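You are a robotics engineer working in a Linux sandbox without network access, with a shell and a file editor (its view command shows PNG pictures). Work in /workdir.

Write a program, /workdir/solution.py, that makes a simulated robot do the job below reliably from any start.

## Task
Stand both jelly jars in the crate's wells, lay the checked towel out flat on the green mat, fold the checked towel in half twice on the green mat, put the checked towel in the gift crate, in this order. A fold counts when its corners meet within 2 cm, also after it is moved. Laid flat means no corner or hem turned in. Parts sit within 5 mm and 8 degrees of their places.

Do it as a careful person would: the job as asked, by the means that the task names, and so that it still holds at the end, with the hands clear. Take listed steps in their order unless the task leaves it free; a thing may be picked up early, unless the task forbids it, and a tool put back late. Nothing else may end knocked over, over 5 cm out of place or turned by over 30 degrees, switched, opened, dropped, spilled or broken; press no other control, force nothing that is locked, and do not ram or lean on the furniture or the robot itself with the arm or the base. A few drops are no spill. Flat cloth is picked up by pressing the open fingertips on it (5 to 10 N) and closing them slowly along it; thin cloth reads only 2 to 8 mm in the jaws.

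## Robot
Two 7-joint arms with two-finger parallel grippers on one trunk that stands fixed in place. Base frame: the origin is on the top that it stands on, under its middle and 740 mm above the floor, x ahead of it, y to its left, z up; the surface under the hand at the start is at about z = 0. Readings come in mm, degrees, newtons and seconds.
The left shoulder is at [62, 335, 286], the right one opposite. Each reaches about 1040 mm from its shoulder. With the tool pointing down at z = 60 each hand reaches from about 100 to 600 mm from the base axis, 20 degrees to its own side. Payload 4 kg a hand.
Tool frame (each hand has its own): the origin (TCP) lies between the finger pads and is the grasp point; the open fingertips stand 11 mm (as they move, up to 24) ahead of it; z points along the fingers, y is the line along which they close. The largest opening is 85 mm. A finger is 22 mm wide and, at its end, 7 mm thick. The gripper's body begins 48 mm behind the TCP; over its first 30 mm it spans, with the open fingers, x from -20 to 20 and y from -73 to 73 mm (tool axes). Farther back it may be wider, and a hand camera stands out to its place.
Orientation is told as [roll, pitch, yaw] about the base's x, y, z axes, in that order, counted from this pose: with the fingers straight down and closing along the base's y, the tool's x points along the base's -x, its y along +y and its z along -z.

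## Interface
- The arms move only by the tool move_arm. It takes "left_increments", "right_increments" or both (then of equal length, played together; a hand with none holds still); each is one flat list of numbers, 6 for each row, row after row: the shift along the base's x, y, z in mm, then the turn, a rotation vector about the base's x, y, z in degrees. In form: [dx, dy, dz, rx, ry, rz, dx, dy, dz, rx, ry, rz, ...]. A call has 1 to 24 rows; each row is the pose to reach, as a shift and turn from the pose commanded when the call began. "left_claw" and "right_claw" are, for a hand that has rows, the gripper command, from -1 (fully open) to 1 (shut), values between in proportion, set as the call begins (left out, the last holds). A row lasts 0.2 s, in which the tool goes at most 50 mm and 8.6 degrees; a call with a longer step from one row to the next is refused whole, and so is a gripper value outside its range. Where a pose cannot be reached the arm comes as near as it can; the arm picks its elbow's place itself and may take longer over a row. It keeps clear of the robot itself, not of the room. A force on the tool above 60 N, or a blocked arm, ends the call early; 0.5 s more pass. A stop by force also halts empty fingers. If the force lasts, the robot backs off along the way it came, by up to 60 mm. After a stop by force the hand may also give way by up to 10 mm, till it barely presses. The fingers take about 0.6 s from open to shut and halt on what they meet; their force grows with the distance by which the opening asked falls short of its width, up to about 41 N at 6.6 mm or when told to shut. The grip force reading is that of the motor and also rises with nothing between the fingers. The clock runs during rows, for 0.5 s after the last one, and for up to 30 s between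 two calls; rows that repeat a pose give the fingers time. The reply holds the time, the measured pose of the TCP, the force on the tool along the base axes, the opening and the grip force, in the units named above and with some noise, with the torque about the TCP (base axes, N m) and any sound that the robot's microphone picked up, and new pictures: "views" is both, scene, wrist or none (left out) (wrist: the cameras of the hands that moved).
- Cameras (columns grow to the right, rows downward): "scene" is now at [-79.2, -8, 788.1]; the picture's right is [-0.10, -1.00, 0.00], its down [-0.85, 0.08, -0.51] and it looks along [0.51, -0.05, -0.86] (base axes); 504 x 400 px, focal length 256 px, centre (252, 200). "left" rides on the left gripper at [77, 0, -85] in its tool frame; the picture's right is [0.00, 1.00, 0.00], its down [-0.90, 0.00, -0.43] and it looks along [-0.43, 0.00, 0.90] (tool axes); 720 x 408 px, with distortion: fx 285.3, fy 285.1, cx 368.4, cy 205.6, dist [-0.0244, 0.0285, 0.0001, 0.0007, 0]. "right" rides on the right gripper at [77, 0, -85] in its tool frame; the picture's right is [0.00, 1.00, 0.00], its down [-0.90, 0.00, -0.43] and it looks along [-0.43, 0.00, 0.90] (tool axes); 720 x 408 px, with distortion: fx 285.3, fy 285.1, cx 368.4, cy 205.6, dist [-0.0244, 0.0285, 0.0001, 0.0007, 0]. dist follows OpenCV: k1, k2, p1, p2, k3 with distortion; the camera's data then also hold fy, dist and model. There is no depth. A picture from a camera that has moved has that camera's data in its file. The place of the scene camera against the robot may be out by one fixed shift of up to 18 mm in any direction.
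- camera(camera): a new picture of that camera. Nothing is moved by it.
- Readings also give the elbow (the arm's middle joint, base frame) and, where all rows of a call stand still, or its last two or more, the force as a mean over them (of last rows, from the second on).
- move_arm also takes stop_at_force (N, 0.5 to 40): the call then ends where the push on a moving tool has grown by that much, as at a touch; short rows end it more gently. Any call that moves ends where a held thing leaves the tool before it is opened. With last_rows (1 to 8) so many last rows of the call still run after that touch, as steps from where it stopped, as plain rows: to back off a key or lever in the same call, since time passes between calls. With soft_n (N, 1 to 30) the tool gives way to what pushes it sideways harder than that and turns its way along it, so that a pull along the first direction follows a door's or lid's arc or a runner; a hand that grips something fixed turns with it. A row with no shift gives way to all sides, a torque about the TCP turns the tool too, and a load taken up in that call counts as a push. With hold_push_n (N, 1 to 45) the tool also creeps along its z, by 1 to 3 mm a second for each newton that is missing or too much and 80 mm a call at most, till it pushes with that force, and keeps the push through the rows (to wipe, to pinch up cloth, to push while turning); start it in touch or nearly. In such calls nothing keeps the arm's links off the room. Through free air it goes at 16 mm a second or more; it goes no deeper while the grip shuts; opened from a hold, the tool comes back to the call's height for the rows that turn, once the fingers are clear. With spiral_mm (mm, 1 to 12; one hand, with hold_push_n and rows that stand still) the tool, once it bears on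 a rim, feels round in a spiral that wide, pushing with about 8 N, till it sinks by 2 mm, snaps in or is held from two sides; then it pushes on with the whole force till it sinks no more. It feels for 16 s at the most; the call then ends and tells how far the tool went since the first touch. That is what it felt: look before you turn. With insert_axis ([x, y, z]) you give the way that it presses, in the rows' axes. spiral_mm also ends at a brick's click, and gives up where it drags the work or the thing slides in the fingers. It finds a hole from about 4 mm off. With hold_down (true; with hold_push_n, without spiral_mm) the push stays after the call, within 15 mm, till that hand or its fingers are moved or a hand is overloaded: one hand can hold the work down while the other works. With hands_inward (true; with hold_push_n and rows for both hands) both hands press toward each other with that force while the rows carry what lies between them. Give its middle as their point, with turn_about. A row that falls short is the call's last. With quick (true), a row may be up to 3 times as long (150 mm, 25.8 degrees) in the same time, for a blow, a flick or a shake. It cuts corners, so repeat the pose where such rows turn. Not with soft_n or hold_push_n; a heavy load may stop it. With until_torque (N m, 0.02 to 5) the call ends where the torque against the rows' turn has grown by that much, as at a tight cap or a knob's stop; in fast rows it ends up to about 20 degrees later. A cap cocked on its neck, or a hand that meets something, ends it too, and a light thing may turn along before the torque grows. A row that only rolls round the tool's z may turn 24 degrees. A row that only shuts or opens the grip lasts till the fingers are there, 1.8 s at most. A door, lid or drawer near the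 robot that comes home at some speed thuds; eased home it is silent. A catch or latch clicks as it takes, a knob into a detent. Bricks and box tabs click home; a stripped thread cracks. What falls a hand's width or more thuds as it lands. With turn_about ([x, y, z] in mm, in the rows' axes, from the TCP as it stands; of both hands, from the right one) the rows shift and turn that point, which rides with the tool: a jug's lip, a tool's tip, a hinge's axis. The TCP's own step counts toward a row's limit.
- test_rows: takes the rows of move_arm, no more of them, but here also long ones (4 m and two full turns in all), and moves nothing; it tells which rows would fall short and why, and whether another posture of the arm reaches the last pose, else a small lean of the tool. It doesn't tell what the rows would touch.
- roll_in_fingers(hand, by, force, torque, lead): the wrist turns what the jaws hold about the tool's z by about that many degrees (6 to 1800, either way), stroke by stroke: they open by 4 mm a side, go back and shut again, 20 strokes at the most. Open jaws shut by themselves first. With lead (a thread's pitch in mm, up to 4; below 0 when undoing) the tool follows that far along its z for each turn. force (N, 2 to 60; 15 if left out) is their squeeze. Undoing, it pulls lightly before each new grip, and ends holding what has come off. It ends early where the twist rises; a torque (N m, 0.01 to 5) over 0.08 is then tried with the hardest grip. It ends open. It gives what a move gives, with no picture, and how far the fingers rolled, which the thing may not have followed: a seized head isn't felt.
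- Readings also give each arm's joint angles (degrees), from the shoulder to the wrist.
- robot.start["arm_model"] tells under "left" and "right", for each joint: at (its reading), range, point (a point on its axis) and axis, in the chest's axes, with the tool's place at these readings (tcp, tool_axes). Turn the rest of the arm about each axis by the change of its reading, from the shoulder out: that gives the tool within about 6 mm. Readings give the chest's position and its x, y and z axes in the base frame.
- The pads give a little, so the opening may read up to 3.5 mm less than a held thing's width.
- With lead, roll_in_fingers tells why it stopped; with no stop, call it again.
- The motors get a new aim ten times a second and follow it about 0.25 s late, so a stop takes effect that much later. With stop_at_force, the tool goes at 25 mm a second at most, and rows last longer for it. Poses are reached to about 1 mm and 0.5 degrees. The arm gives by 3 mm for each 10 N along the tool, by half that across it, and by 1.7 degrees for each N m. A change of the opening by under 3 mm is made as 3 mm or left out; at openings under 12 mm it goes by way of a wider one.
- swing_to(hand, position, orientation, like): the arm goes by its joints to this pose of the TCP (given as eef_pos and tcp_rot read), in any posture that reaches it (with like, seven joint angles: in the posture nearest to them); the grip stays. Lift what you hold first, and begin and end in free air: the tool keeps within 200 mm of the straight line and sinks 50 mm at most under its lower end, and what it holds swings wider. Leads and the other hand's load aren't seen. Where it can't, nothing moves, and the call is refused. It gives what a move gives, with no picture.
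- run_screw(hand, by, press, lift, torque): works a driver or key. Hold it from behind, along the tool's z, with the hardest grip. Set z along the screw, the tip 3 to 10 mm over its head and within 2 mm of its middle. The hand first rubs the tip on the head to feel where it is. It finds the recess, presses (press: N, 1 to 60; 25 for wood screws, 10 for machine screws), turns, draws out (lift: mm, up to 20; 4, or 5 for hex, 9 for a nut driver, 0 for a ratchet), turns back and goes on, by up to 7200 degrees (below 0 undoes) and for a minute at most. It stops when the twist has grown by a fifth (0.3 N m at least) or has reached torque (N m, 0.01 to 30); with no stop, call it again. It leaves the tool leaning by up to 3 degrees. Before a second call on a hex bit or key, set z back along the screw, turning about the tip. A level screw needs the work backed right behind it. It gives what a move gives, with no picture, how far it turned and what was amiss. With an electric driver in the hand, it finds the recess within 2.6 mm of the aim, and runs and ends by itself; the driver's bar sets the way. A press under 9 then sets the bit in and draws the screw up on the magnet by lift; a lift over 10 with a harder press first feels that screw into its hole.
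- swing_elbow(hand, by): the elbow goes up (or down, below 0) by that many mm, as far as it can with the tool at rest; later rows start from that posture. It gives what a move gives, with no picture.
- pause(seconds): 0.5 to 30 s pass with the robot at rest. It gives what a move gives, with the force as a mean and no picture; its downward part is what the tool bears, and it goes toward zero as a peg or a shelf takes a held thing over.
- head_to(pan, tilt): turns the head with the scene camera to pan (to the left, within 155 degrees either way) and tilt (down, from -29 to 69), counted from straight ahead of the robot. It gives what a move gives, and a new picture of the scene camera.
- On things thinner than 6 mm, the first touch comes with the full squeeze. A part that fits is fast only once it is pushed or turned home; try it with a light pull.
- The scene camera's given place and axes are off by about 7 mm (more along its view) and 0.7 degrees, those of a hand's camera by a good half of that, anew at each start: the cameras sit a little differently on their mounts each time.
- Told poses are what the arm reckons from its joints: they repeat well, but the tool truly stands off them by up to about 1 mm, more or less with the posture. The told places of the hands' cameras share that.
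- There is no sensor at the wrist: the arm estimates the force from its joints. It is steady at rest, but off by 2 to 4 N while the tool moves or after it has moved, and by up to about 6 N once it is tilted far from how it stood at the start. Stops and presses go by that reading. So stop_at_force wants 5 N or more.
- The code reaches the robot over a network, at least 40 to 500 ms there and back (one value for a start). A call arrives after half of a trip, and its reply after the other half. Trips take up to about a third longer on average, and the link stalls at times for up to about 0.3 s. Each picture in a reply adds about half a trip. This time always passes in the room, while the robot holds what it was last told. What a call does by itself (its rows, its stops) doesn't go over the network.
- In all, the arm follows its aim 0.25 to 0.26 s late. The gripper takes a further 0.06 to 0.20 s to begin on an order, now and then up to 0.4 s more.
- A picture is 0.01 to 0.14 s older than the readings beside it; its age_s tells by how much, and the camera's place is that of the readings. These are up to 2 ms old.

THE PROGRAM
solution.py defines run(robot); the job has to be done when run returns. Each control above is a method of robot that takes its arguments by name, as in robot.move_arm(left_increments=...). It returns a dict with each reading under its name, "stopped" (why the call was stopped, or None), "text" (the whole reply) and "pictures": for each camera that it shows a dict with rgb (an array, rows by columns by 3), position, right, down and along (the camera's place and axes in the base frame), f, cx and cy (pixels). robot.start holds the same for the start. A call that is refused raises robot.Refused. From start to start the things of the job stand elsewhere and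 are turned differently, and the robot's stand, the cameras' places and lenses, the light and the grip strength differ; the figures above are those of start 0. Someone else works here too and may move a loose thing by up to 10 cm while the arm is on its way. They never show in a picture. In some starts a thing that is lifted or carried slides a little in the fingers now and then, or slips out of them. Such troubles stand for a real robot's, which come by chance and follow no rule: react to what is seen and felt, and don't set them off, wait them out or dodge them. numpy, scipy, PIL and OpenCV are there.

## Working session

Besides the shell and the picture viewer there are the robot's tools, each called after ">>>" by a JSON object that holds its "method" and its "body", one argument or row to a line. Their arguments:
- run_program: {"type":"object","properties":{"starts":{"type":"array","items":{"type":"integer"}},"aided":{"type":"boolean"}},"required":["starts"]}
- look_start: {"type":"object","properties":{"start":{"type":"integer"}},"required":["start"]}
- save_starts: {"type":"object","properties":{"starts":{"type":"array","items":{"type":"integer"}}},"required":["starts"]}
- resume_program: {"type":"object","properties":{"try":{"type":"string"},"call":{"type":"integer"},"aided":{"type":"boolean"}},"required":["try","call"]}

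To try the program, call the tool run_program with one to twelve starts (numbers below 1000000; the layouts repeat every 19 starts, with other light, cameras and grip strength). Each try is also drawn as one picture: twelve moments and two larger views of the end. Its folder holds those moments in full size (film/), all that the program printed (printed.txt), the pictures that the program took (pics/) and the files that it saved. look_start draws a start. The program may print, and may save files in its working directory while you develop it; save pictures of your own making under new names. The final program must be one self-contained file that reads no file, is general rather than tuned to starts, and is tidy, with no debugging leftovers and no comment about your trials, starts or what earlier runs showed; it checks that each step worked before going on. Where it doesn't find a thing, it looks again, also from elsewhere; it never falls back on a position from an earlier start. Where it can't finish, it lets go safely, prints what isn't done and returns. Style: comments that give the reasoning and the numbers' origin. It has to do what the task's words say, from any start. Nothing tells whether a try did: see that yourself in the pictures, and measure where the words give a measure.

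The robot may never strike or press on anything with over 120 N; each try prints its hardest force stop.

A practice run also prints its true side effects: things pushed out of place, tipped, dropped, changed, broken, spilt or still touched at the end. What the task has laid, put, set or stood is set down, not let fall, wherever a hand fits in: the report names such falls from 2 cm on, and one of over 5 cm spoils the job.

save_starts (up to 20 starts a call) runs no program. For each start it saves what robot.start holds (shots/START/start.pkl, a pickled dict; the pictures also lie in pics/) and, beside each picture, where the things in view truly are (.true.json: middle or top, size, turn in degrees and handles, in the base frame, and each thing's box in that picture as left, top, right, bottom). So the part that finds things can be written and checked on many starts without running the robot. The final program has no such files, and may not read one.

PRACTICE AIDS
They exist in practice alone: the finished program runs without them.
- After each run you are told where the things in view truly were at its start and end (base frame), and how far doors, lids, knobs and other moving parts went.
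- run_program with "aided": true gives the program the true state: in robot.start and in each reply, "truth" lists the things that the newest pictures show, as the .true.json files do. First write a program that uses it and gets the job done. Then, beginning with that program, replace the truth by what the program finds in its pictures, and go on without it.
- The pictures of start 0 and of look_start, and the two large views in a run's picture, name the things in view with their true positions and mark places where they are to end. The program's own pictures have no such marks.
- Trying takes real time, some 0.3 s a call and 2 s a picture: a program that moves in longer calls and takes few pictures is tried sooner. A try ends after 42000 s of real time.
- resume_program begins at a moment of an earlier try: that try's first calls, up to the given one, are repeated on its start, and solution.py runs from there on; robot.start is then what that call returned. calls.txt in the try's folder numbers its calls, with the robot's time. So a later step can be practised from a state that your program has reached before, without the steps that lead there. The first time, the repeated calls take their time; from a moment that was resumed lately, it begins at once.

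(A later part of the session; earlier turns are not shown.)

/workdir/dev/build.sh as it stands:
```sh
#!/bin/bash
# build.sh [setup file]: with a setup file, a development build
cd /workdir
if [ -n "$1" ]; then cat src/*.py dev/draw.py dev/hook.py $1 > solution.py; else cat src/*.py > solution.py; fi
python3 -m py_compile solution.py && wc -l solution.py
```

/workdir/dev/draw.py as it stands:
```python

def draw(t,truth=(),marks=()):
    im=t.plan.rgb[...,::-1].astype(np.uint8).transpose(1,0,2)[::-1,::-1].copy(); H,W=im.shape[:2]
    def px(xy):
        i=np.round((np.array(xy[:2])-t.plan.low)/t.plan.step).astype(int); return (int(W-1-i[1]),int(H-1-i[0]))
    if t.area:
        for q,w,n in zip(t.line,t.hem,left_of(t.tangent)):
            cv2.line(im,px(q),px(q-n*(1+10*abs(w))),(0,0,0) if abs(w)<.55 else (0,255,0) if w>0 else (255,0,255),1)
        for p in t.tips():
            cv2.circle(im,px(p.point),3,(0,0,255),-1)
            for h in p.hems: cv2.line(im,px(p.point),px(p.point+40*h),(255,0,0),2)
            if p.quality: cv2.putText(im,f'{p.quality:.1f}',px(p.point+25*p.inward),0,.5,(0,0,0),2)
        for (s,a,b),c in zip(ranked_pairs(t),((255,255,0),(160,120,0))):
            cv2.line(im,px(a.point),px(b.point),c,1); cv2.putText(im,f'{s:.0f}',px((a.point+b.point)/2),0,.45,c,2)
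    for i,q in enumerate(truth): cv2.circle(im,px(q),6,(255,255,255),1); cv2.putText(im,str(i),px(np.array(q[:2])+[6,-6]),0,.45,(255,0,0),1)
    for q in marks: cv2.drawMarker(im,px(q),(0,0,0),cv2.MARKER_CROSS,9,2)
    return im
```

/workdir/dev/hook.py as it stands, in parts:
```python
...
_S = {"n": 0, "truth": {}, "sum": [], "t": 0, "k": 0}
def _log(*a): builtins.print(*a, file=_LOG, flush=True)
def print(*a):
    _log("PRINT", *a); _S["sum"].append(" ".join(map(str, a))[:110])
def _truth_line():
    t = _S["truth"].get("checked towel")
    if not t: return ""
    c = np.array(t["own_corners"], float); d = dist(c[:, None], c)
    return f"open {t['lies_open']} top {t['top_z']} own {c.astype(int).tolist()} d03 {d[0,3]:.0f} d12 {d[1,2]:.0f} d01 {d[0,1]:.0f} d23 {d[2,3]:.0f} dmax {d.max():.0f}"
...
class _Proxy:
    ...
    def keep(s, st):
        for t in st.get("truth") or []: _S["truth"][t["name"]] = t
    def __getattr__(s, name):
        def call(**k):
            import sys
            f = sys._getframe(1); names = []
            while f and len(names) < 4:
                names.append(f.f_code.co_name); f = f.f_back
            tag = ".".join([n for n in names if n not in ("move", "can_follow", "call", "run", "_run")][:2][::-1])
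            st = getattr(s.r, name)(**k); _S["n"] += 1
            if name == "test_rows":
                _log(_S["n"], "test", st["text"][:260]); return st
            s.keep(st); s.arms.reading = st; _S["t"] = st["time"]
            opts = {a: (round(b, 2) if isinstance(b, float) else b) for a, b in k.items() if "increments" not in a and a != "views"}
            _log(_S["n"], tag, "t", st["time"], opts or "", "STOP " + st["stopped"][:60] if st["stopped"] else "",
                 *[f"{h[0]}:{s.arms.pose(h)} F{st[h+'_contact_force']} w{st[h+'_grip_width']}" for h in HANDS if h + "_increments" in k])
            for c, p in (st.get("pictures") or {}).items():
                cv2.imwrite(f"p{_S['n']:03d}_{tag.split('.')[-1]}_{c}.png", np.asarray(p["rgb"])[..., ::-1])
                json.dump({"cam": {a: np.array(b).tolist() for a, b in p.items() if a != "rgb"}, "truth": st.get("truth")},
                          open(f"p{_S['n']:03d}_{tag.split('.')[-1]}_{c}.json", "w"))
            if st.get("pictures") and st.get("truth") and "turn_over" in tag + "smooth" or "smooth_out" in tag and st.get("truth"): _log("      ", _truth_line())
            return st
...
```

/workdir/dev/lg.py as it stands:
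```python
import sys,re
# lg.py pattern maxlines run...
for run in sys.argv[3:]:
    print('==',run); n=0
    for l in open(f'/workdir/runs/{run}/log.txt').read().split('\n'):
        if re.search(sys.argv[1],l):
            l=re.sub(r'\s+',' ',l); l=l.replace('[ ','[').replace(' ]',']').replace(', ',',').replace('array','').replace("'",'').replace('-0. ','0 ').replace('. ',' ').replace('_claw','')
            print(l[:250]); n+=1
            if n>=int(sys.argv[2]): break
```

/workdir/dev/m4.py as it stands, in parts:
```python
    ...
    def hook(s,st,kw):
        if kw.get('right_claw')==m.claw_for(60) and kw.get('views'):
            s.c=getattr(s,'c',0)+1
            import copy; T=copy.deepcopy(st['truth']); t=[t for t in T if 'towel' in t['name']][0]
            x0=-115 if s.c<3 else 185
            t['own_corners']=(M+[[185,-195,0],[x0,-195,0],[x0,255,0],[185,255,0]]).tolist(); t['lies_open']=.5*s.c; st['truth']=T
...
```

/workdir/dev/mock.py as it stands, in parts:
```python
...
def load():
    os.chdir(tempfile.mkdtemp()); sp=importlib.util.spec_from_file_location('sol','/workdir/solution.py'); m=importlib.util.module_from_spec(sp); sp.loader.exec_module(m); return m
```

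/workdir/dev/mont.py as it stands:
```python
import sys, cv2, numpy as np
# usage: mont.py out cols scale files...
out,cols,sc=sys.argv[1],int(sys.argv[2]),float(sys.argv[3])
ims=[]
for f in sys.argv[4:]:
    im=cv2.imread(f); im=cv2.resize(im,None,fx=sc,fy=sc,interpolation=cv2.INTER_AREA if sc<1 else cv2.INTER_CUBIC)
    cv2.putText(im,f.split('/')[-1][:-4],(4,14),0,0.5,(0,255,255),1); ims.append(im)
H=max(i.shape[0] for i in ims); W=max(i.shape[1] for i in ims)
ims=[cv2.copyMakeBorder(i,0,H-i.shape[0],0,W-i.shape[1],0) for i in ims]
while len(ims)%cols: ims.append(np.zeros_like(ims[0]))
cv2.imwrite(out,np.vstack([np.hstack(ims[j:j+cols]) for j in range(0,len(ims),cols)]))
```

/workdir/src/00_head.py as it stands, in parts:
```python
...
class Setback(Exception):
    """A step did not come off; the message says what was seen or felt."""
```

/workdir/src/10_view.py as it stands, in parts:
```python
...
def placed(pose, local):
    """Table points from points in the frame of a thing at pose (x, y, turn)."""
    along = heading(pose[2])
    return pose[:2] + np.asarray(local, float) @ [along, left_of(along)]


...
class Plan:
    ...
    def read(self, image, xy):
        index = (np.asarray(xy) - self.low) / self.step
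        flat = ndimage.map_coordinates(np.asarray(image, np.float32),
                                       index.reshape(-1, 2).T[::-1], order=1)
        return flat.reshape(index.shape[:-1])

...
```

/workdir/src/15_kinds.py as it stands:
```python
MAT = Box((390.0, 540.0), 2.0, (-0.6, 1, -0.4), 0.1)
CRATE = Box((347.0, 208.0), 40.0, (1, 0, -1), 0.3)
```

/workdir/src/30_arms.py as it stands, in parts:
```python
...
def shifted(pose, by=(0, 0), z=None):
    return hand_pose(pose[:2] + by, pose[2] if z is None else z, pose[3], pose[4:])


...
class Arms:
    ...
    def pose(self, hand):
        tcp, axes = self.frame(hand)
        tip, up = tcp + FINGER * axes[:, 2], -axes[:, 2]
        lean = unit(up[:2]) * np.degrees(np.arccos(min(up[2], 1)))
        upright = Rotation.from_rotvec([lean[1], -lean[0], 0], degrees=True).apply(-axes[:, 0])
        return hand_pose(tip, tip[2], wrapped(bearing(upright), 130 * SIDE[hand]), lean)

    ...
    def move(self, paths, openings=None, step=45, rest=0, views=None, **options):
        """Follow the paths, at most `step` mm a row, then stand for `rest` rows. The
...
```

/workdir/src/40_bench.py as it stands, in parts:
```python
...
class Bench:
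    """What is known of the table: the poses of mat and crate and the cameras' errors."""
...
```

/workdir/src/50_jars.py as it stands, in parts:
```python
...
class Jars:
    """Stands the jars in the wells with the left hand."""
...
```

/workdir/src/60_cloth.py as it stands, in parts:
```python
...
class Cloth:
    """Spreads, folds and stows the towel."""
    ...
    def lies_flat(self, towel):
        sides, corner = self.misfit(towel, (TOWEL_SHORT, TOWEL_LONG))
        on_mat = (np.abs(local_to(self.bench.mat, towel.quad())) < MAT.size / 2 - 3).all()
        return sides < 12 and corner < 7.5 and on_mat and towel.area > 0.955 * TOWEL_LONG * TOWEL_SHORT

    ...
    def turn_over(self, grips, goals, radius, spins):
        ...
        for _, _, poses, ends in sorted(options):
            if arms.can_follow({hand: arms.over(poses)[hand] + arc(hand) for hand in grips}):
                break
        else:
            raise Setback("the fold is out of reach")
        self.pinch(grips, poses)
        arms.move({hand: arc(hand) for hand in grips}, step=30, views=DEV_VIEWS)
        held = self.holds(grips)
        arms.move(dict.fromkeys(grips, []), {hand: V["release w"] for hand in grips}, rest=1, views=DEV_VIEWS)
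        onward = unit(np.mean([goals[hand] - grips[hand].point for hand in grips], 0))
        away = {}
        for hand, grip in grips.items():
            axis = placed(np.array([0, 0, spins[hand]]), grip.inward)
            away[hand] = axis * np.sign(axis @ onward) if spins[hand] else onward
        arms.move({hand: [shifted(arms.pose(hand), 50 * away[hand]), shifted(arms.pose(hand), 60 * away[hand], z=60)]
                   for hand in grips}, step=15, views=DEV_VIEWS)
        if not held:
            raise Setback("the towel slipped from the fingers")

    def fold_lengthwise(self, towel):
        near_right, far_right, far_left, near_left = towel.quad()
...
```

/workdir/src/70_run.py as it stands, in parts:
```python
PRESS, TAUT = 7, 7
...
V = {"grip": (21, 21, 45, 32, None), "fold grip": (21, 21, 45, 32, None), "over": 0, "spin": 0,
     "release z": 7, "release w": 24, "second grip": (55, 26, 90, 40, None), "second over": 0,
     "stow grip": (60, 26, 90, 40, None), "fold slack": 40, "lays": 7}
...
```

View /workdir/view/a.png

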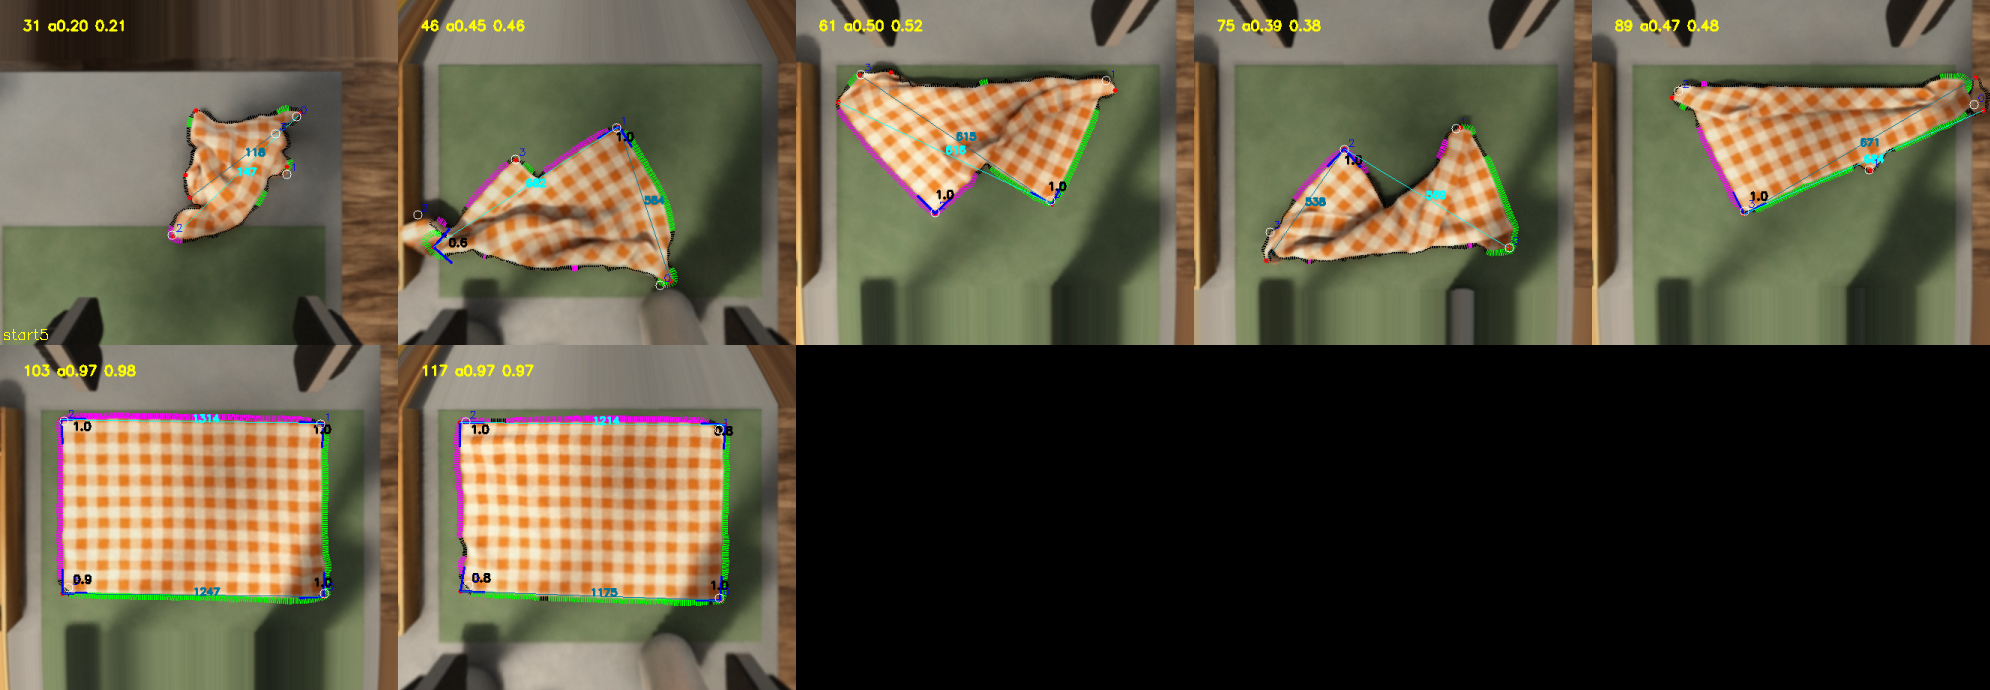

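```bash
cd /workdir; sed -n 100,106p runs/006_start5/calls.txt | cut -c1-200
python3 - <<'E'
import re
p='src/60_cloth.py'; s=open(p).read()
s=s.replace("return sides < 12 and corner < 7.5 and","return sides < 12 and corner < 10 and")
open(p,'w').write(s)
p='dev/hook.py'; s=open(p).read()
s=s.replace('''            s.keep(st); s.arms.reading = st; _S["t"] = st["time"]
''','''            s.keep(st)
            if "time" in st: s.arms.reading = st; _S["t"] = st["time"]
''').replace('''_log(_S["n"], tag, "t", st["time"], opts or "", "STOP " + st["stopped"][:60] if st["stopped"] else "",''','''_log(_S["n"], tag, "t", _S["t"], opts or "", "STOP " + st["stopped"][:60] if st.get("stopped") else "",''')
s=s.replace('''if st.get("pictures") and st.get("truth") and "turn_over" in tag + "smooth" or "smooth_out" in tag and st.get("truth"): _log("      ", _truth_line())''','''if st.get("pictures") and st.get("truth") and any(w in tag for w in ("turn_over", "smooth_out", "stow", "fold")): _log("      ", _truth_line())''')
open(p,'w').write(s)
E
cat > dev/s7.py <<'E'
def setup(k):
    global DEV_VIEWS, DEV_SCENE
    DEV_VIEWS, DEV_SCENE = "both", "both"
    V["grip"] = V["fold grip"] = (17, 17, 45, 24, None)
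    _log("start", k, V)
E
dev/build.sh dev/s7.py
```

```text
100 249.0 s move_arm
101 250.3 s move_arm
102 250.6 s test_rows
103 254.2 s move_arm
104 254.7 s test_rows
105 261.1 s move_arm
106 262.2 s move_arm
1418 solution.py
```

>>> {"method": "resume_program", "body": {
  "try": "006_start5",
  "call": 103,
  "aided": true
}}

```text
start 5: the program ran to its end; ended at 279 s after 8 calls; force stops 0; side effects: none; picture: runs/007_start5/film.png
truly, at the start (base frame, mm): cactus jelly jar middle [276.0, 435.0, 41.0], turned -103.0 degrees; cactus jelly jar middle [405.0, 373.0, 41.0], turned 177.0 degrees; checked towel middle [578.0, -328.0, 23.0], its own corners [[662.0, -442.0, 20.0], [566.0, -426.0, 1.0], [465.0, -234.0, 9.0], [634.0, -407.0, 37.0]], 21% lying open; green mat top [285.0, -220.0, 2.0], turned 90.0 degrees; gift crate top [269.0, 185.0, 5.0], turned 90.0 degrees; gift crate middle [303.0, 185.0, 20.0], turned 90.0 degrees
truly, at the end (base frame, mm): cactus jelly jar middle [445.0, 251.0, 46.0], turned -126.0 degrees; cactus jelly jar middle [446.0, 116.0, 46.0], turned 170.0 degrees; checked towel middle [316.0, -205.0, 4.0], its own corners [[174.0, -423.0, 5.0], [456.0, -417.0, 3.0], [461.0, 10.0, 13.0], [183.0, 3.0, 3.0]], 98% lying open; green mat top [285.0, -220.0, 2.0], turned 90.0 degrees; gift crate top [272.0, 185.0, 5.0], turned 90.0 degrees; gift crate middle [306.0, 185.0, 20.0], turned 90.0 degrees; press lid middle [348.0, 565.0, 21.0], turned 90.0 degrees; press lever middle [190.0, 530.0, 25.0], turned 180.0 degrees
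Not done: the mat or the crate is nowhere to be seen | sim 279s wall 85s
```

```bash
cd /workdir; cat >> dev/hook.py <<'E'
def resumed(mat, crate, left, right):
    def survey(self):
        self.boxes.update({MAT: np.array(mat), CRATE: np.array(crate)})
        self.mounts.update(left=np.array(left), right=np.array(right))
    Bench.survey = survey
    Jars.stand_both = lambda self: None
E
cat > dev/s7.py <<'E'
def setup(k):
    global DEV_VIEWS, DEV_SCENE
    DEV_VIEWS, DEV_SCENE = "both", "both"
    V["grip"] = V["fold grip"] = (17, 17, 45, 24, None)
    resumed([285, -219.8, .1], [306, 185, .1], [2.3, 2.8, 5.6, .3, .2, .4], [-.3, -.5, 4.7, -.1, -.5, .5])
E
dev/build.sh dev/s7.py
```

```text
1424 solution.py
```

>>> {"method": "resume_program", "body": {
  "try": "006_start5",
  "call": 103,
  "aided": true
}}

```text
start 5: the program ran to its end; ended at 285 s after 21 calls; force stops 0; side effects: none; picture: runs/008_start5/film.png
truly, at the start (base frame, mm): cactus jelly jar middle [276.0, 435.0, 41.0], turned -103.0 degrees; cactus jelly jar middle [405.0, 373.0, 41.0], turned 177.0 degrees; checked towel middle [578.0, -328.0, 23.0], its own corners [[662.0, -442.0, 20.0], [566.0, -426.0, 1.0], [465.0, -234.0, 9.0], [634.0, -407.0, 37.0]], 21% lying open; green mat top [285.0, -220.0, 2.0], turned 90.0 degrees; gift crate top [269.0, 185.0, 5.0], turned 90.0 degrees; gift crate middle [303.0, 185.0, 20.0], turned 90.0 degrees
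truly, at the end (base frame, mm): cactus jelly jar middle [445.0, 251.0, 46.0], turned -126.0 degrees; cactus jelly jar middle [446.0, 116.0, 46.0], turned 170.0 degrees; checked towel middle [316.0, -205.0, 4.0], its own corners [[183.0, -419.0, 4.0], [456.0, -417.0, 3.0], [461.0, 10.0, 13.0], [181.0, 0.0, 4.0]], 98% lying open; green mat top [285.0, -220.0, 2.0], turned 90.0 degrees; gift crate top [272.0, 185.0, 5.0], turned 90.0 degrees; gift crate middle [306.0, 185.0, 20.0], turned 90.0 degrees
0.98 | Not done: the fingers shut on nothing | sim 285s wall 182s
```

```bash
cd /workdir; python3 dev/lg.py . 60 008_start5; ls runs/008_start5
```

```text
== 008_start5
1 test every row is in reach
2 look_at_towel.look t 256.4 {right: -1.0,left: -1.0} l:[420.3 200.5 259.8 90.2 0.1 -0.1] F[0.0,-0.2,-0.4] w85.2 r:[513.3 -279.3 333.4 0.2 -3.9 0.5] F[-3.1,-0.2,-2.2] w85.2
3 test every row is in reach
4 look_at_towel.look t 258.9 {right: -1.0,left: -1.0} l:[420.3 199.9 260.1 89.8 -0.2 0.2] F[0.5,0.1,-0.8] w85.2 r:[530.7 -208.9 211.4 -0.1 20.3 -0.] F[-0.6,-1.5,2.0] w85.2
5 test every row is in reach
6 look_at_towel.look t 261.0 {right: -1.0,left: -1.0} l:[420.2 199.8 260.1 89.8 -0.2 0.2] F[0.7,0.1,-0.9] w85.2 r:[483.5 -215.1 210 0 25.7 -0.] F[-1.6,1.1,1.1] w85.2
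7 test every row is in reach
8 look_at_towel.look t 263.2 {right: -1.0,left: -1.0} l:[418.8 200.4 260.4 90.2 0.1 -0.1] F[0.0,0.2,-0.2] w85.2 r:[467.3 -204.9 305.9 0 25.9 -0.1] F[-2.4,1.5,3.3] w85.2
TOWEL 8 area 0.98 open 0.98 top 15.0 own [[174,-423,5],[456,-417,3],[461,10,13],[183,3,3]] d03 426 d12 427 d01 282 d23 278 dmax 520
NOTE quad [[166.0,-422.0],[460.0,-419.0],[467.0,15.0],[175.0,15.0]] sides [294.5 433.9 291.9 437.3] lacking [6.1 4.5 5.8 9.2] area 0.977
9 test every row is in reach
10 turn_over.pinch t 267.5 {left: 0.44,right: 0.44} l:[192.8 -2 69.3 44.2 -0.1 0.] F[0.7,0.6,-1.8] w24.0 r:[183 -405.1 70 -45.3 17.9 -17.8] F[-1.0,-0.1,1.6] w23.5
 open 0.98 top 15.0 own [[174,-423,5],[456,-417,3],[461,10,13],[183,3,3]] d03 426 d12 427 d01 282 d23 278 dmax 520
11 turn_over.pinch t 268.8 {left: 0.44,right: 0.44} l:[192.5 -2.3 7 44.7 0 -0.1] F[-0.8,-0.5,0.5] w24.0 r:[182.6 -405.5 10.9 -45.1 17.5 -17.9] F[-1.5,0.1,3.3] w23.5
12 turn_over.pinch t 270.6 {hold_push_n: 7} l:[199.1 -9.8 3 44.7 0.1 -0.2] F[-3.2,1.7,3.6] w24.8 r:[188.6 -396.2 9 -45.3 17.7 -17.7] F[-3.8,-2.9,3.5] w24.0
 open 0.97 top 18.0 own [[181,-413,2],[456,-417,3],[461,10,13],[191,-5,3]] d03 408 d12 427 d01 275 d23 271 dmax 507
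13 turn_over.pinch t 273.3 {hold_push_n: 7,left: 1.0,right: 1.0} l:[200.1 -12 4.4 44.5 0 0.3] F[-0.2,0.2,6.6] w2.0 r:[188.6 -395.9 9 -45.4 17.8 -17.9] F[-3.7,-1.7,8.9] w0.0
 open 0.97 top 18.0 own [[190,-404,2],[456,-417,3],[461,10,13],[199,-13,5]] d03 391 d12 427 d01 266 d23 263 dmax 495
14 turn_over.pinch t 274.5 l:[200.5 -10.8 25.1 44.6 0.1 0.1] F[-0.2,1.6,-0.3] w1.5 r:[189.8 -395.7 26.3 -45.3 17.6 -17.8] F[-0.6,0.3,1.0] w0.0
15 turn_over.pinch t 275.8 {right: 0.44} r:[190 -397.8 11.6 -45.3 17.6 -17.8] F[1.1,0.7,4.5] w24.0
16 turn_over.pinch t 277.6 {hold_push_n: 7} r:[197.3 -388.3 8.1 -45.3 17.6 -17.8] F[-0.3,-1.4,0.7] w24.0
 open 0.97 top 35.0 own [[181,-417,3],[456,-417,3],[461,10,13],[199,-12,25]] d03 406 d12 427 d01 275 d23 263 dmax 511
17 turn_over.pinch t 280.0 {hold_push_n: 7,right: 1.0} r:[196.7 -388 8.8 -45.2 17.6 -17.7] F[-1.3,-0.8,8.8] w0.0
 open 0.97 top 35.0 own [[193,-410,3],[456,-417,3],[461,10,13],[199,-12,25]] d03 399 d12 427 d01 263 d23 263 dmax 498
18 turn_over.pinch t 281.1 r:[196.9 -387.8 26.7 -45.2 17.5 -17.7] F[-1.4,-0.3,-1.1] w0.0
PRINT Not done: the fingers shut on nothing
19 let_go t 281.9 l:[200.5 -10.8 25.3 44.6 0.1 0.1] F[-0.4,1.7,-0.3] w1.5
20 let_go t 283.6 {left: -0.06} l:[200.6 -10.9 25.2 44.6 0.1 0.1] F[-0.4,1.7,-0.3] w45.2
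21 let_go t 284.8 l:[199.9 -10.6 139.6 44.6 0 0.3] F[1.1,0.7,-2.3] w45.2 r:[196.6 -388.3 140.1 -45.2 17.3 -17.7] F[-0.8,0.0,1.9] w0.0
calls.txt
film
film.png
log.txt
p002_look_left.json
p002_look_left.png
p002_look_right.json
p002_look_right.png
p004_look_left.json
p004_look_left.png
p004_look_right.json
p004_look_right.png
p006_look_left.json
p006_look_left.png
p006_look_right.json
p006_look_right.png
p008_look_left.json
p008_look_left.png
p008_look_right.json
p008_look_right.png
p010_pinch_left.json
p010_pinch_left.png
p010_pinch_right.json
p010_pinch_right.png
p010_pinch_scene.json
p010_pinch_scene.png
p012_pinch_left.json
p012_pinch_left.png
p012_pinch_right.json
p012_pinch_right.png
p012_pinch_scene.json
p012_pinch_scene.png
p013_pinch_left.json
p013_pinch_left.png
p013_pinch_right.json
p013_pinch_right.png
p013_pinch_scene.json
p013_pinch_scene.png
p016_pinch_right.json
p016_pinch_right.png
p016_pinch_scene.json
p016_pinch_scene.png
p017_pinch_right.json
p017_pinch_right.png
p017_pinch_scene.json
p017_pinch_scene.png
pics
printed.txt
solution.py
t01_008.png
```

```bash
cd /workdir; cat > dev/s7.py <<'E'
def setup(k):
    global DEV_VIEWS, DEV_SCENE
    DEV_VIEWS, DEV_SCENE = "wrist", "both"
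    V["grip"] = V["fold grip"] = (12, 12, 45, 36, None)
    V["fold slack"] = 80
    resumed([285, -219.8, .1], [306, 185, .1], [2.3, 2.8, 5.6, .3, .2, .4], [-.3, -.5, 4.7, -.1, -.5, .5])
    spread = Cloth.spread
    Cloth.spread = lambda self, expected: spread(self, placed(self.bench.mat, [(x, y) for x in (-140, 200) for y in (-250, 260)]))
E
dev/build.sh dev/s7.py
```

```text
1427 solution.py
```

>>> {"method": "resume_program", "body": {
  "try": "006_start5",
  "call": 103,
  "aided": true
}}

```text
start 5: the program ran to its end; ended at 280 s after 17 calls; force stops 0; side effects: none; picture: runs/009_start5/film.png
truly, at the start (base frame, mm): cactus jelly jar middle [276.0, 435.0, 41.0], turned -103.0 degrees; cactus jelly jar middle [405.0, 373.0, 41.0], turned 177.0 degrees; checked towel middle [578.0, -328.0, 23.0], its own corners [[662.0, -442.0, 20.0], [566.0, -426.0, 1.0], [465.0, -234.0, 9.0], [634.0, -407.0, 37.0]], 21% lying open; green mat top [285.0, -220.0, 2.0], turned 90.0 degrees; gift crate top [269.0, 185.0, 5.0], turned 90.0 degrees; gift crate middle [303.0, 185.0, 20.0], turned 90.0 degrees
truly, at the end (base frame, mm): cactus jelly jar middle [445.0, 251.0, 46.0], turned -126.0 degrees; cactus jelly jar middle [446.0, 116.0, 46.0], turned 170.0 degrees; checked towel middle [417.0, -204.0, 6.0], its own corners [[515.0, -371.0, 24.0], [466.0, -416.0, 3.0], [464.0, 9.0, 8.0], [463.0, -13.0, 33.0]], 46% lying open; green mat top [285.0, -220.0, 2.0], turned 90.0 degrees; gift crate top [272.0, 185.0, 5.0], turned 90.0 degrees; gift crate middle [306.0, 185.0, 20.0], turned 90.0 degrees
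0.97 | 0.44 | Not done: the fold is out of reach | sim 280s wall 139s
```

```bash
cd /workdir; python3 dev/lg.py . 90 009_start5 | grep -v "test every"
```

```text
== 009_start5
2 look_at_towel.look t 255.8 {right: -1.0,left: -1.0} l:[420.3 200.4 259.9 90.2 0.1 -0.1] F[0.2,-0.4,-0.5] w85.2 r:[461.8 -214.5 298.9 0.2 26.3 0.5] F[-2.8,-0.5,3.3] w85.2
TOWEL 2 area 0.97 open 0.98 top 15.0 own [[174,-423,5],[456,-417,3],[461,10,13],[183,3,3]] d03 426 d12 427 d01 282 d23 278 dmax 520
NOTE quad [[165.0,-424.0],[460.0,-418.0],[467.0,14.0],[176.0,14.0]] sides [294.6 432.1 291.4 437.6] lacking [6.8 4 5.4 7.5] area 0.975
4 turn_over.pinch t 260.4 {left: 0.15,right: 0.15} l:[187 1.8 70.2 44 0 0.1] F[-0.8,0.7,-0.9] w35.5 r:[178 -411.1 70.5 -45.3 17.7 -17.9] F[-0.4,0.5,2.2] w35.5
 open 0.98 top 15.0 own [[174,-423,5],[456,-417,3],[461,10,13],[183,3,3]] d03 426 d12 427 d01 282 d23 278 dmax 520
5 turn_over.pinch t 261.7 {left: 0.15,right: 0.15} l:[187.3 1.8 6.6 44.6 0 0.1] F[-0.2,0.7,-0.3] w35.5 r:[177.3 -411.3 12 -44.8 17.4 -17.4] F[-1.7,-0.9,3.0] w35.5
6 turn_over.pinch t 263.6 {hold_push_n: 7} l:[197.9 -9 1.9 44.5 0.3 -0.1] F[-4.8,3.8,6.6] w36.8 r:[188.8 -397.5 6.8 -44.8 17.5 -17.3] F[-0.9,-0.3,4.1] w35.5
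 open 0.97 top 20.0 own [[186,-415,10],[456,-417,3],[461,10,13],[188,-2,3]] d03 413 d12 427 d01 270 d23 273 dmax 506
7 turn_over.pinch t 265.5 {hold_push_n: 7,left: 1.0,right: 1.0} l:[201.5 -12.8 4.6 44.5 -0.1 0.6] F[1.3,-2.8,6.8] w1.5 r:[188.8 -397.6 7.6 -44.8 17.4 -17.4] F[-1.1,0.5,6.5] w1.5
 open 0.96 top 17.0 own [[186,-395,12],[456,-417,3],[461,10,13],[201,-14,5]] d03 381 d12 427 d01 271 d23 261 dmax 490
8 turn_over.pinch t 266.6 l:[200.1 -11.5 24.7 44.5 0 0.3] F[-0.8,0.3,-0.9] w1.5 r:[188.5 -397.2 27.2 -44.8 17.3 -17.3] F[-0.9,0.9,2.0] w1.5
9 fold_lengthwise.turn_over t 269.7 l:[442.8 -9.4 8.6 44.1 0 -0.1] F[-1.3,0.1,0.0] w1.5 r:[436.2 -394 11.5 -45.4 0.1 -0.] F[-2.0,-2.1,9.4] w1.5
 open 0.44 top 30.0 own [[432,-390,14],[456,-418,3],[464,10,8],[442,-10,9]] d03 380 d12 428 d01 38 d23 30 dmax 428
10 fold_lengthwise.turn_over t 272.0 {left: 0.44,right: 0.44} l:[442.5 -9.5 8.9 44.1 0 -0.1] F[-1.4,0.0,-0.3] w23.5 r:[436.8 -393.8 12.1 -45.3 0.1 -0.] F[-1.9,-0.4,0.8] w23.5
 open 0.44 top 28.0 own [[432,-383,22],[456,-418,3],[464,10,6],[436,-2,18]] d03 381 d12 428 d01 46 d23 33 dmax 428
11 fold_lengthwise.turn_over t 274.3 l:[502.2 -8.6 59.8 44.1 0 -0.1] F[-0.1,1.2,-1.8] w23.5 r:[494.4 -392.2 56.8 -45.3 0.1 -0.1] F[-2.2,0.6,0.0] w23.5
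 open 0.46 top 33.0 own [[515,-371,24],[466,-416,3],[464,9,8],[463,-13,33]] d03 362 d12 425 d01 70 d23 33 dmax 425
13 look_at_towel.look t 277.8 {right: -1.0,left: -1.0} l:[420.1 200.3 259.9 90.1 -0.1 0.1] F[-0.1,0.1,-0.9] w85.2 r:[553.7 -203 208.9 -0.1 26.2 -0.] F[-1.3,-1.2,0.1] w85.2
TOWEL 13 area 0.44 open 0.46 top 33.0 own [[515,-371,24],[466,-416,3],[464,9,8],[463,-13,33]] d03 362 d12 425 d01 70 d23 33 dmax 425
NOTE quad [[356.0,-432.0],[490.0,-407.0],[456.0,13.0],[327.0,10.0]] sides [136.3 421 129.5 442.8] lacking [2.6 1.5 0.7 10.3] area 0.882
14 fold_across t 279.3 l:[420.2 200.3 260 90 -0.1 0.1] F[0.2,0.1,-0.9] w85.2
15 test right hand would fall short: row 13,14 (row 13: joint 1 at its end (1 is at the shoulder); short by 5.0 mm and 0.0 degrees; another posture of the arm reaches the last pose)
16 test right hand would fall short: row 11,12 (row 11: joint 1 at its end (1 is at the shoulder); short by 4.0 mm and 0.0 degrees; another posture of the arm reaches the last pose)
PRINT Not done: the fold is out of reach
17 let_go t 280.4 l:[420.2 200.3 260 90 -0.1 0.1] F[0.1,0.1,-0.9] w85.2 r:[553.6 -203 208.9 -0.1 26.2 -0.] F[-1.1,-1.3,0.3] w85.2
```

```bash
cd /workdir; R=runs/009_start5; python3 dev/mont.py view/a.png 3 0.9 $R/p007_pinch_left.png $R/p009_turn_over_left.png $R/p010_turn_over_left.png $R/p007_pinch_right.png $R/p009_turn_over_right.png $R/p010_turn_over_right.png $R/p011_turn_over_left.png $R/p011_turn_over_right.png $R/p013_look_right.png
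```

```text
(no output)
```

View /workdir/view/a.png

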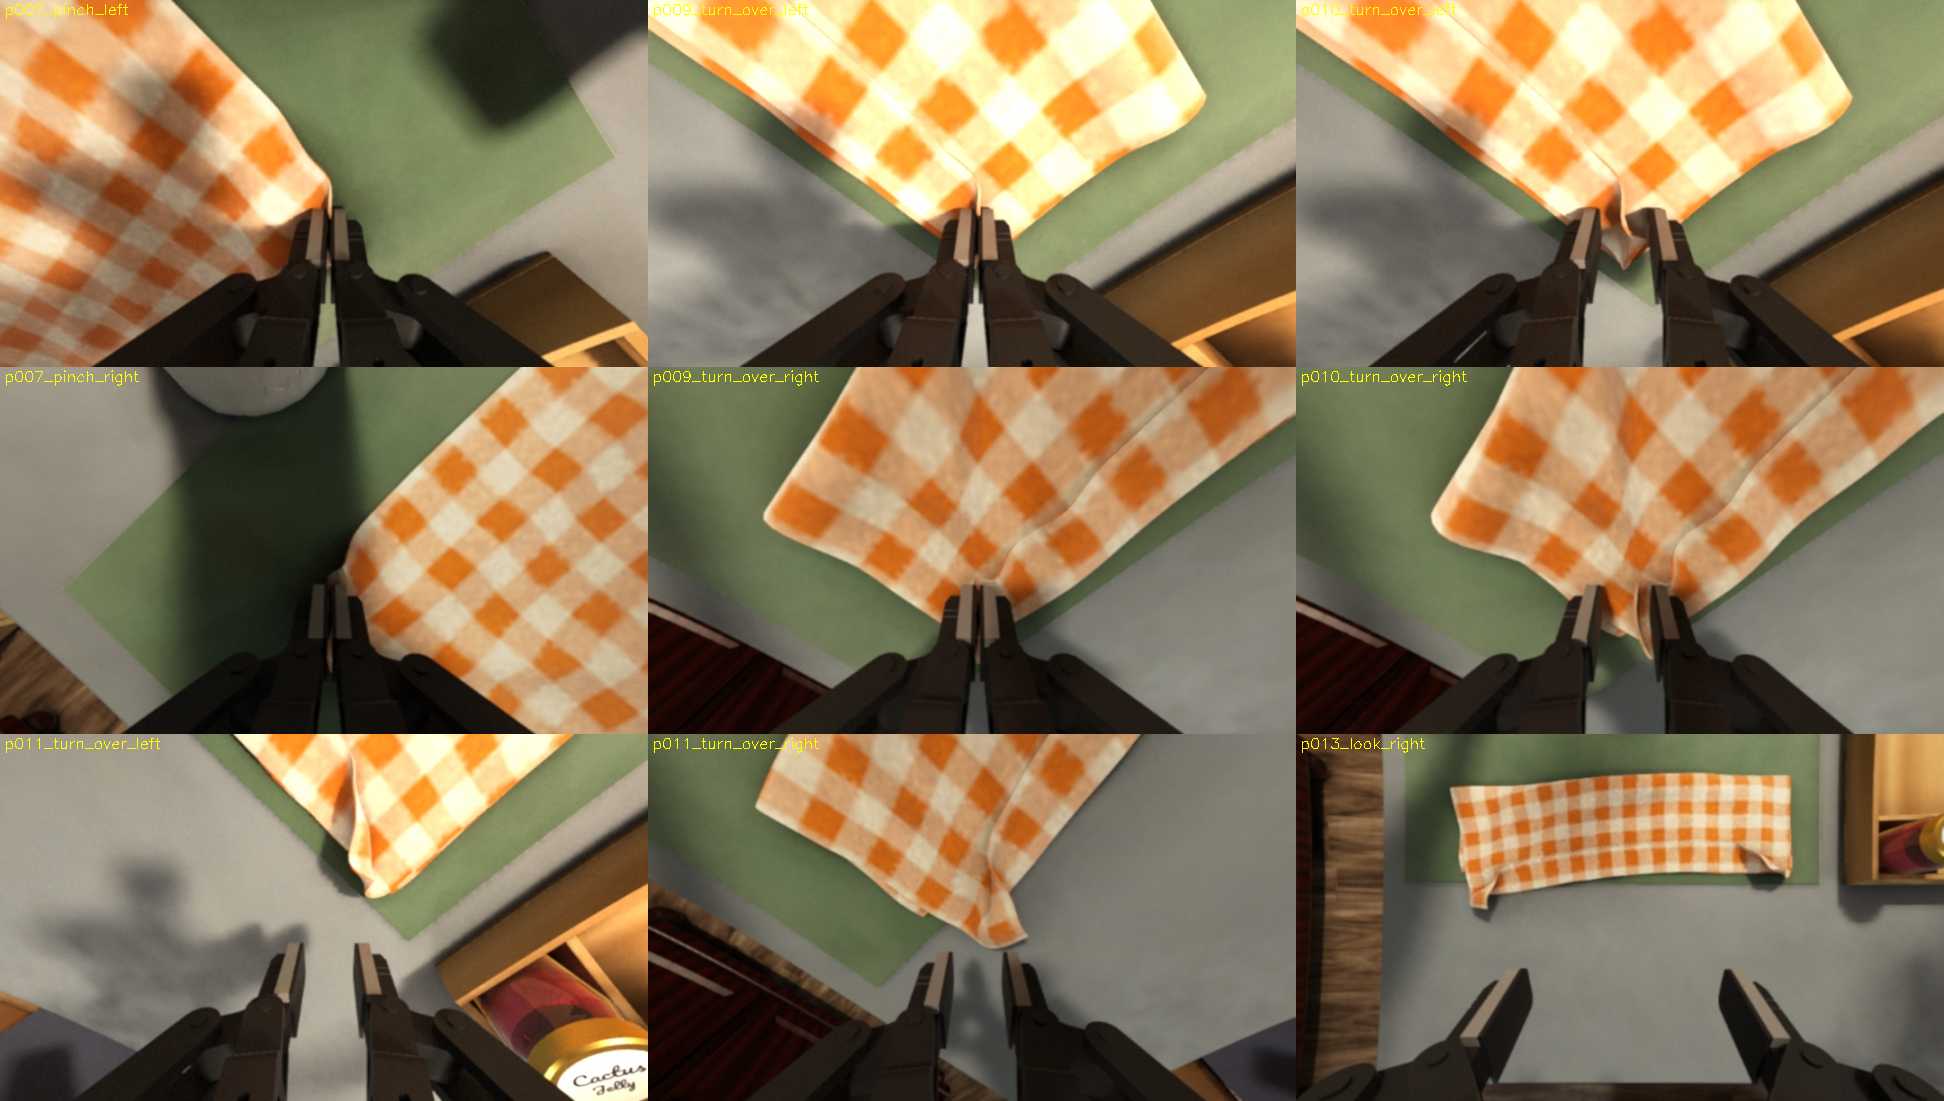

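```bash
cd /workdir; cat dev/kin.py; python3 - <<'E'
import pickle,glob
s=pickle.load(open(sorted(glob.glob('shots/*/start.pkl'))[0],'rb'))
for h in('left','right'):
    m=s['arm_model'][h]
    print(h,{k:v for k,v in m.items() if k!='joints'} if isinstance(m,dict) else '')
    for j in (m['joints'] if isinstance(m,dict) and 'joints' in m else []): print('  ',j)
E
grep -h "test .*short" runs/00[5-9]*/log.txt | cut -c1-260 | head -40
```

```text
import pickle, numpy as np
from scipy.spatial.transform import Rotation as Rot
s=pickle.load(open('/workdir/shots/0/start.pkl','rb')); AM=s['arm_model']; CH=np.array([0,0,285.7])
def fk(h,q):
    m=AM[h]; R=np.eye(3); t=np.zeros(3); pts=[]; axs=[]
    for p,a,q0,qi in zip(m['point'],m['axis'],m['at'],q):
        p=np.array(p)+CH; a=np.array(a)/np.linalg.norm(a)
        pts.append(R@p+t); axs.append(R@a)
        Q=Rot.from_rotvec(a*np.radians(qi-q0)).as_matrix()
        t=R@(p-Q@p)+t; R=R@Q
    return R@(np.array(m['tcp'])+CH)+t, R@np.array(m['tool_axes']).T, np.array(pts), np.array(axs)
def ik(h,p,R,q,it=60):
    q=np.array(q,float); lo,hi=np.array(AM[h]['range']).T
    for _ in range(it):
        P,Q,pts,axs=fk(h,q)
        e=np.r_[p-P,200*Rot.from_matrix(R@Q.T).as_rotvec()]
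        if np.linalg.norm(e)<0.3: break
        J=np.vstack([np.cross(axs,P-pts).T,200*axs.T])
        free=np.ones(7,bool)
        for k in range(3):
            Jf=J*free
            dq=Jf.T@np.linalg.solve(Jf@Jf.T+25*np.eye(6),e)
            bad=((q>=hi-1e-6)&(dq>0))|((q<=lo+1e-6)&(dq<0))
            if not bad.any(): break
            free&=~bad
        dq=np.degrees(dq); dq*=min(1,10/max(1e-9,np.abs(dq).max()))
        q=np.clip(q+dq,lo,hi)
    return q,np.linalg.norm(e)
if __name__=='__main__':
    for h,q in(('left',[6.2,18.3,-18.6,87.0,-4.6,98.6,155.1]),('right',[-78.4,17.8,-136.7,78.0,48.3,85.2,132.4]),('right',[-25.3,64.5,-67.2,106.7,69.5,62.6,168.7])):
        P,Q,pts,_=fk(h,q); print(P.round(1),pts.round(0).tolist(), np.linalg.norm(np.diff(pts,axis=0),axis=1).round(0))
left {'at': [25.11, 13.34, -18.42, 85.86, 4.21, 81.47, 136.32], 'range': [[-175.0, 175.0], [-126.0, 126.0], [-175.0, 175.0], [2.0, 145.0], [-175.0, 175.0], [-117.0, 117.0], [-175.0, 175.0]], 'point': [[60.0, 330.0, -128.3], [62.3, 334.9, 0.0], [108.9, 320.0, 204.7], [148.6, 294.8, 409.9], [293.3, 147.8, 379.5], [368.9, 75.3, 363.8], [368.8, 75.1, 196.3]], 'axis': [[0.0, 0.0, -1.0], [0.4243, 0.9055, 0.0], [0.209, -0.0979, 0.973], [0.681, 0.7287, -0.0729], [0.7151, -0.6831, -0.1482], [0.6907, 0.7231, -0.0003], [-0.0001, -0.0003, -1.0]], 'slides': [False, False, False, False, False, False, False], 'tcp': [368.8, 75.0, 54.3], 'tool_axes': [[-1.0, 0.0002, 0.0001], [0.0002, 1.0, -0.0003], [-0.0001, -0.0003, -1.0]]}
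right {'at': [-31.17, 39.61, -62.98, 81.19, 35.17, 80.27, 147.97], 'range': [[-175.0, 175.0], [-126.0, 126.0], [-175.0, 175.0], [2.0, 145.0], [-175.0, 175.0], [-117.0, 117.0], [-175.0, 175.0]], 'point': [[60.0, -330.0, -128.3], [57.2, -334.6, 0.0], [168.7, -409.5, 162.1], [281.2, -474.1, 327.8], [453.0, -360.2, 296.4], [541.4, -304.6, 278.6], [541.4, -304.4, 111.1]], 'axis': [[0.0, 0.0, 1.0], [0.5176, 0.8557, 0.0], [-0.5455, 0.3299, -0.7705], [-0.3521, 0.744, 0.5679], [-0.8351, -0.5237, 0.1683], [-0.5312, 0.8472, 0.0001], [-0.0006, -0.0004, 1.0]], 'slides': [False, False, False, False, False, False, False], 'tcp': [541.5, -304.4, -30.9], 'tool_axes': [[-1.0, -0.001, -0.0006], [-0.001, 1.0, 0.0004], [0.0006, 0.0004, -1.0]]}
71 test left hand would fall short: row 4 (row 4: the arm would meet the other arm; short by 126.0 mm and 9.0 degrees; another posture of the arm reaches the last pose)
72 test left hand would fall short: row 3, 4 (row 3: the arm would meet the other arm; short by 22.0 mm and 0.0 degrees; another posture of the arm reaches the last pose)
15 test right hand would fall short: row 13, 14 (row 13: joint 1 at its end (1 is at the shoulder); short by 5.0 mm and 0.0 degrees; another posture of the arm reaches the last pose)
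16 test right hand would fall short: row 11, 12 (row 11: joint 1 at its end (1 is at the shoulder); short by 4.0 mm and 0.0 degrees; another posture of the arm reaches the last pose)
```

```bash
cd /workdir; python3 - <<'E'
p='dev/hook.py'; s=open(p).read()
s=s.replace('''w{st[h+'_grip_width']}" for h''','''w{st[h+'_grip_width']} q{np.array(st[h+'_joint angles'])[[0,1,2,4,6]].astype(int)}" for h''')
open(p,'w').write(s)
p='src/60_cloth.py'; s=open(p).read()
a=s.index('        arms.move(dict.fromkeys(grips, []), {hand: V["release w"]'); b=s.index('        if not held:\n            raise Setback("the towel slipped from the fingers")\n\n    def fold_lengthwise')
s=s[:a]+'''        if V["release"] == "press":
            arms.move(dict.fromkeys(grips, []), rest=3, hold_push_n=PRESS - 3, views=DEV_VIEWS)
            wide = V["release w"]
            arms.move({hand: [shifted(arms.pose(hand), placed(np.array([0, 0, spins[hand]]), wide / 2 * grip.inward))]
                       for hand, grip in grips.items()}, dict.fromkeys(grips, wide), step=10, rest=2,
                      hold_push_n=PRESS - 3, views=DEV_VIEWS)
        else:
            wide = V["release w"]
            arms.move({hand: [shifted(arms.pose(hand), placed(np.array([0, 0, spins[hand]]), wide / 2 * grip.inward))]
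                       for hand, grip in grips.items()}, dict.fromkeys(grips, wide), step=10, rest=2, views=DEV_VIEWS)
        arms.move({hand: [shifted(arms.pose(hand), z=70)] for hand in grips}, step=30, views=DEV_VIEWS)
'''+s[b:]
open(p,'w').write(s)
E
cat > dev/s7.py <<'E'
def setup(k):
    global DEV_VIEWS, DEV_SCENE
    DEV_VIEWS, DEV_SCENE = "wrist", "both"
    V["grip"] = V["fold grip"] = (12, 12, 45, 36, None)
    V.update({"fold slack": 80, "spin": 90, "release": "press", "release w": 56, "release z": 12})
    resumed([285, -219.8, .1], [306, 185, .1], [2.3, 2.8, 5.6, .3, .2, .4], [-.3, -.5, 4.7, -.1, -.5, .5])
    spread = Cloth.spread
    Cloth.spread = lambda self, expected: spread(self, placed(self.bench.mat, [(x, y) for x in (-140, 200) for y in (-250, 260)]))
E
dev/build.sh dev/s7.py
```

```text
1430 solution.py
```

>>> {"method": "resume_program", "body": {
  "try": "006_start5",
  "call": 103,
  "aided": true
}}

```text
start 5: the program ran to its end; ended at 299 s after 25 calls; force stops 0; side effects: none; picture: runs/010_start5/film.png
truly, at the start (base frame, mm): cactus jelly jar middle [276.0, 435.0, 41.0], turned -103.0 degrees; cactus jelly jar middle [405.0, 373.0, 41.0], turned 177.0 degrees; checked towel middle [578.0, -328.0, 23.0], its own corners [[662.0, -442.0, 20.0], [566.0, -426.0, 1.0], [465.0, -234.0, 9.0], [634.0, -407.0, 37.0]], 21% lying open; green mat top [285.0, -220.0, 2.0], turned 90.0 degrees; gift crate top [269.0, 185.0, 5.0], turned 90.0 degrees; gift crate middle [303.0, 185.0, 20.0], turned 90.0 degrees
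truly, at the end (base frame, mm): cactus jelly jar middle [445.0, 251.0, 46.0], turned -126.0 degrees; cactus jelly jar middle [446.0, 116.0, 46.0], turned 170.0 degrees; checked towel middle [404.0, -124.0, 10.0], its own corners [[453.0, -28.0, 9.0], [446.0, -258.0, 7.0], [468.0, 9.0, 8.0], [453.0, -6.0, 16.0]], 33% lying open; green mat top [285.0, -220.0, 2.0], turned 90.0 degrees; gift crate top [272.0, 185.0, 5.0], turned 90.0 degrees; gift crate middle [306.0, 185.0, 20.0], turned 90.0 degrees
0.97 | 0.50 | Not done: the right hand fell short | sim 298s wall 274s
```

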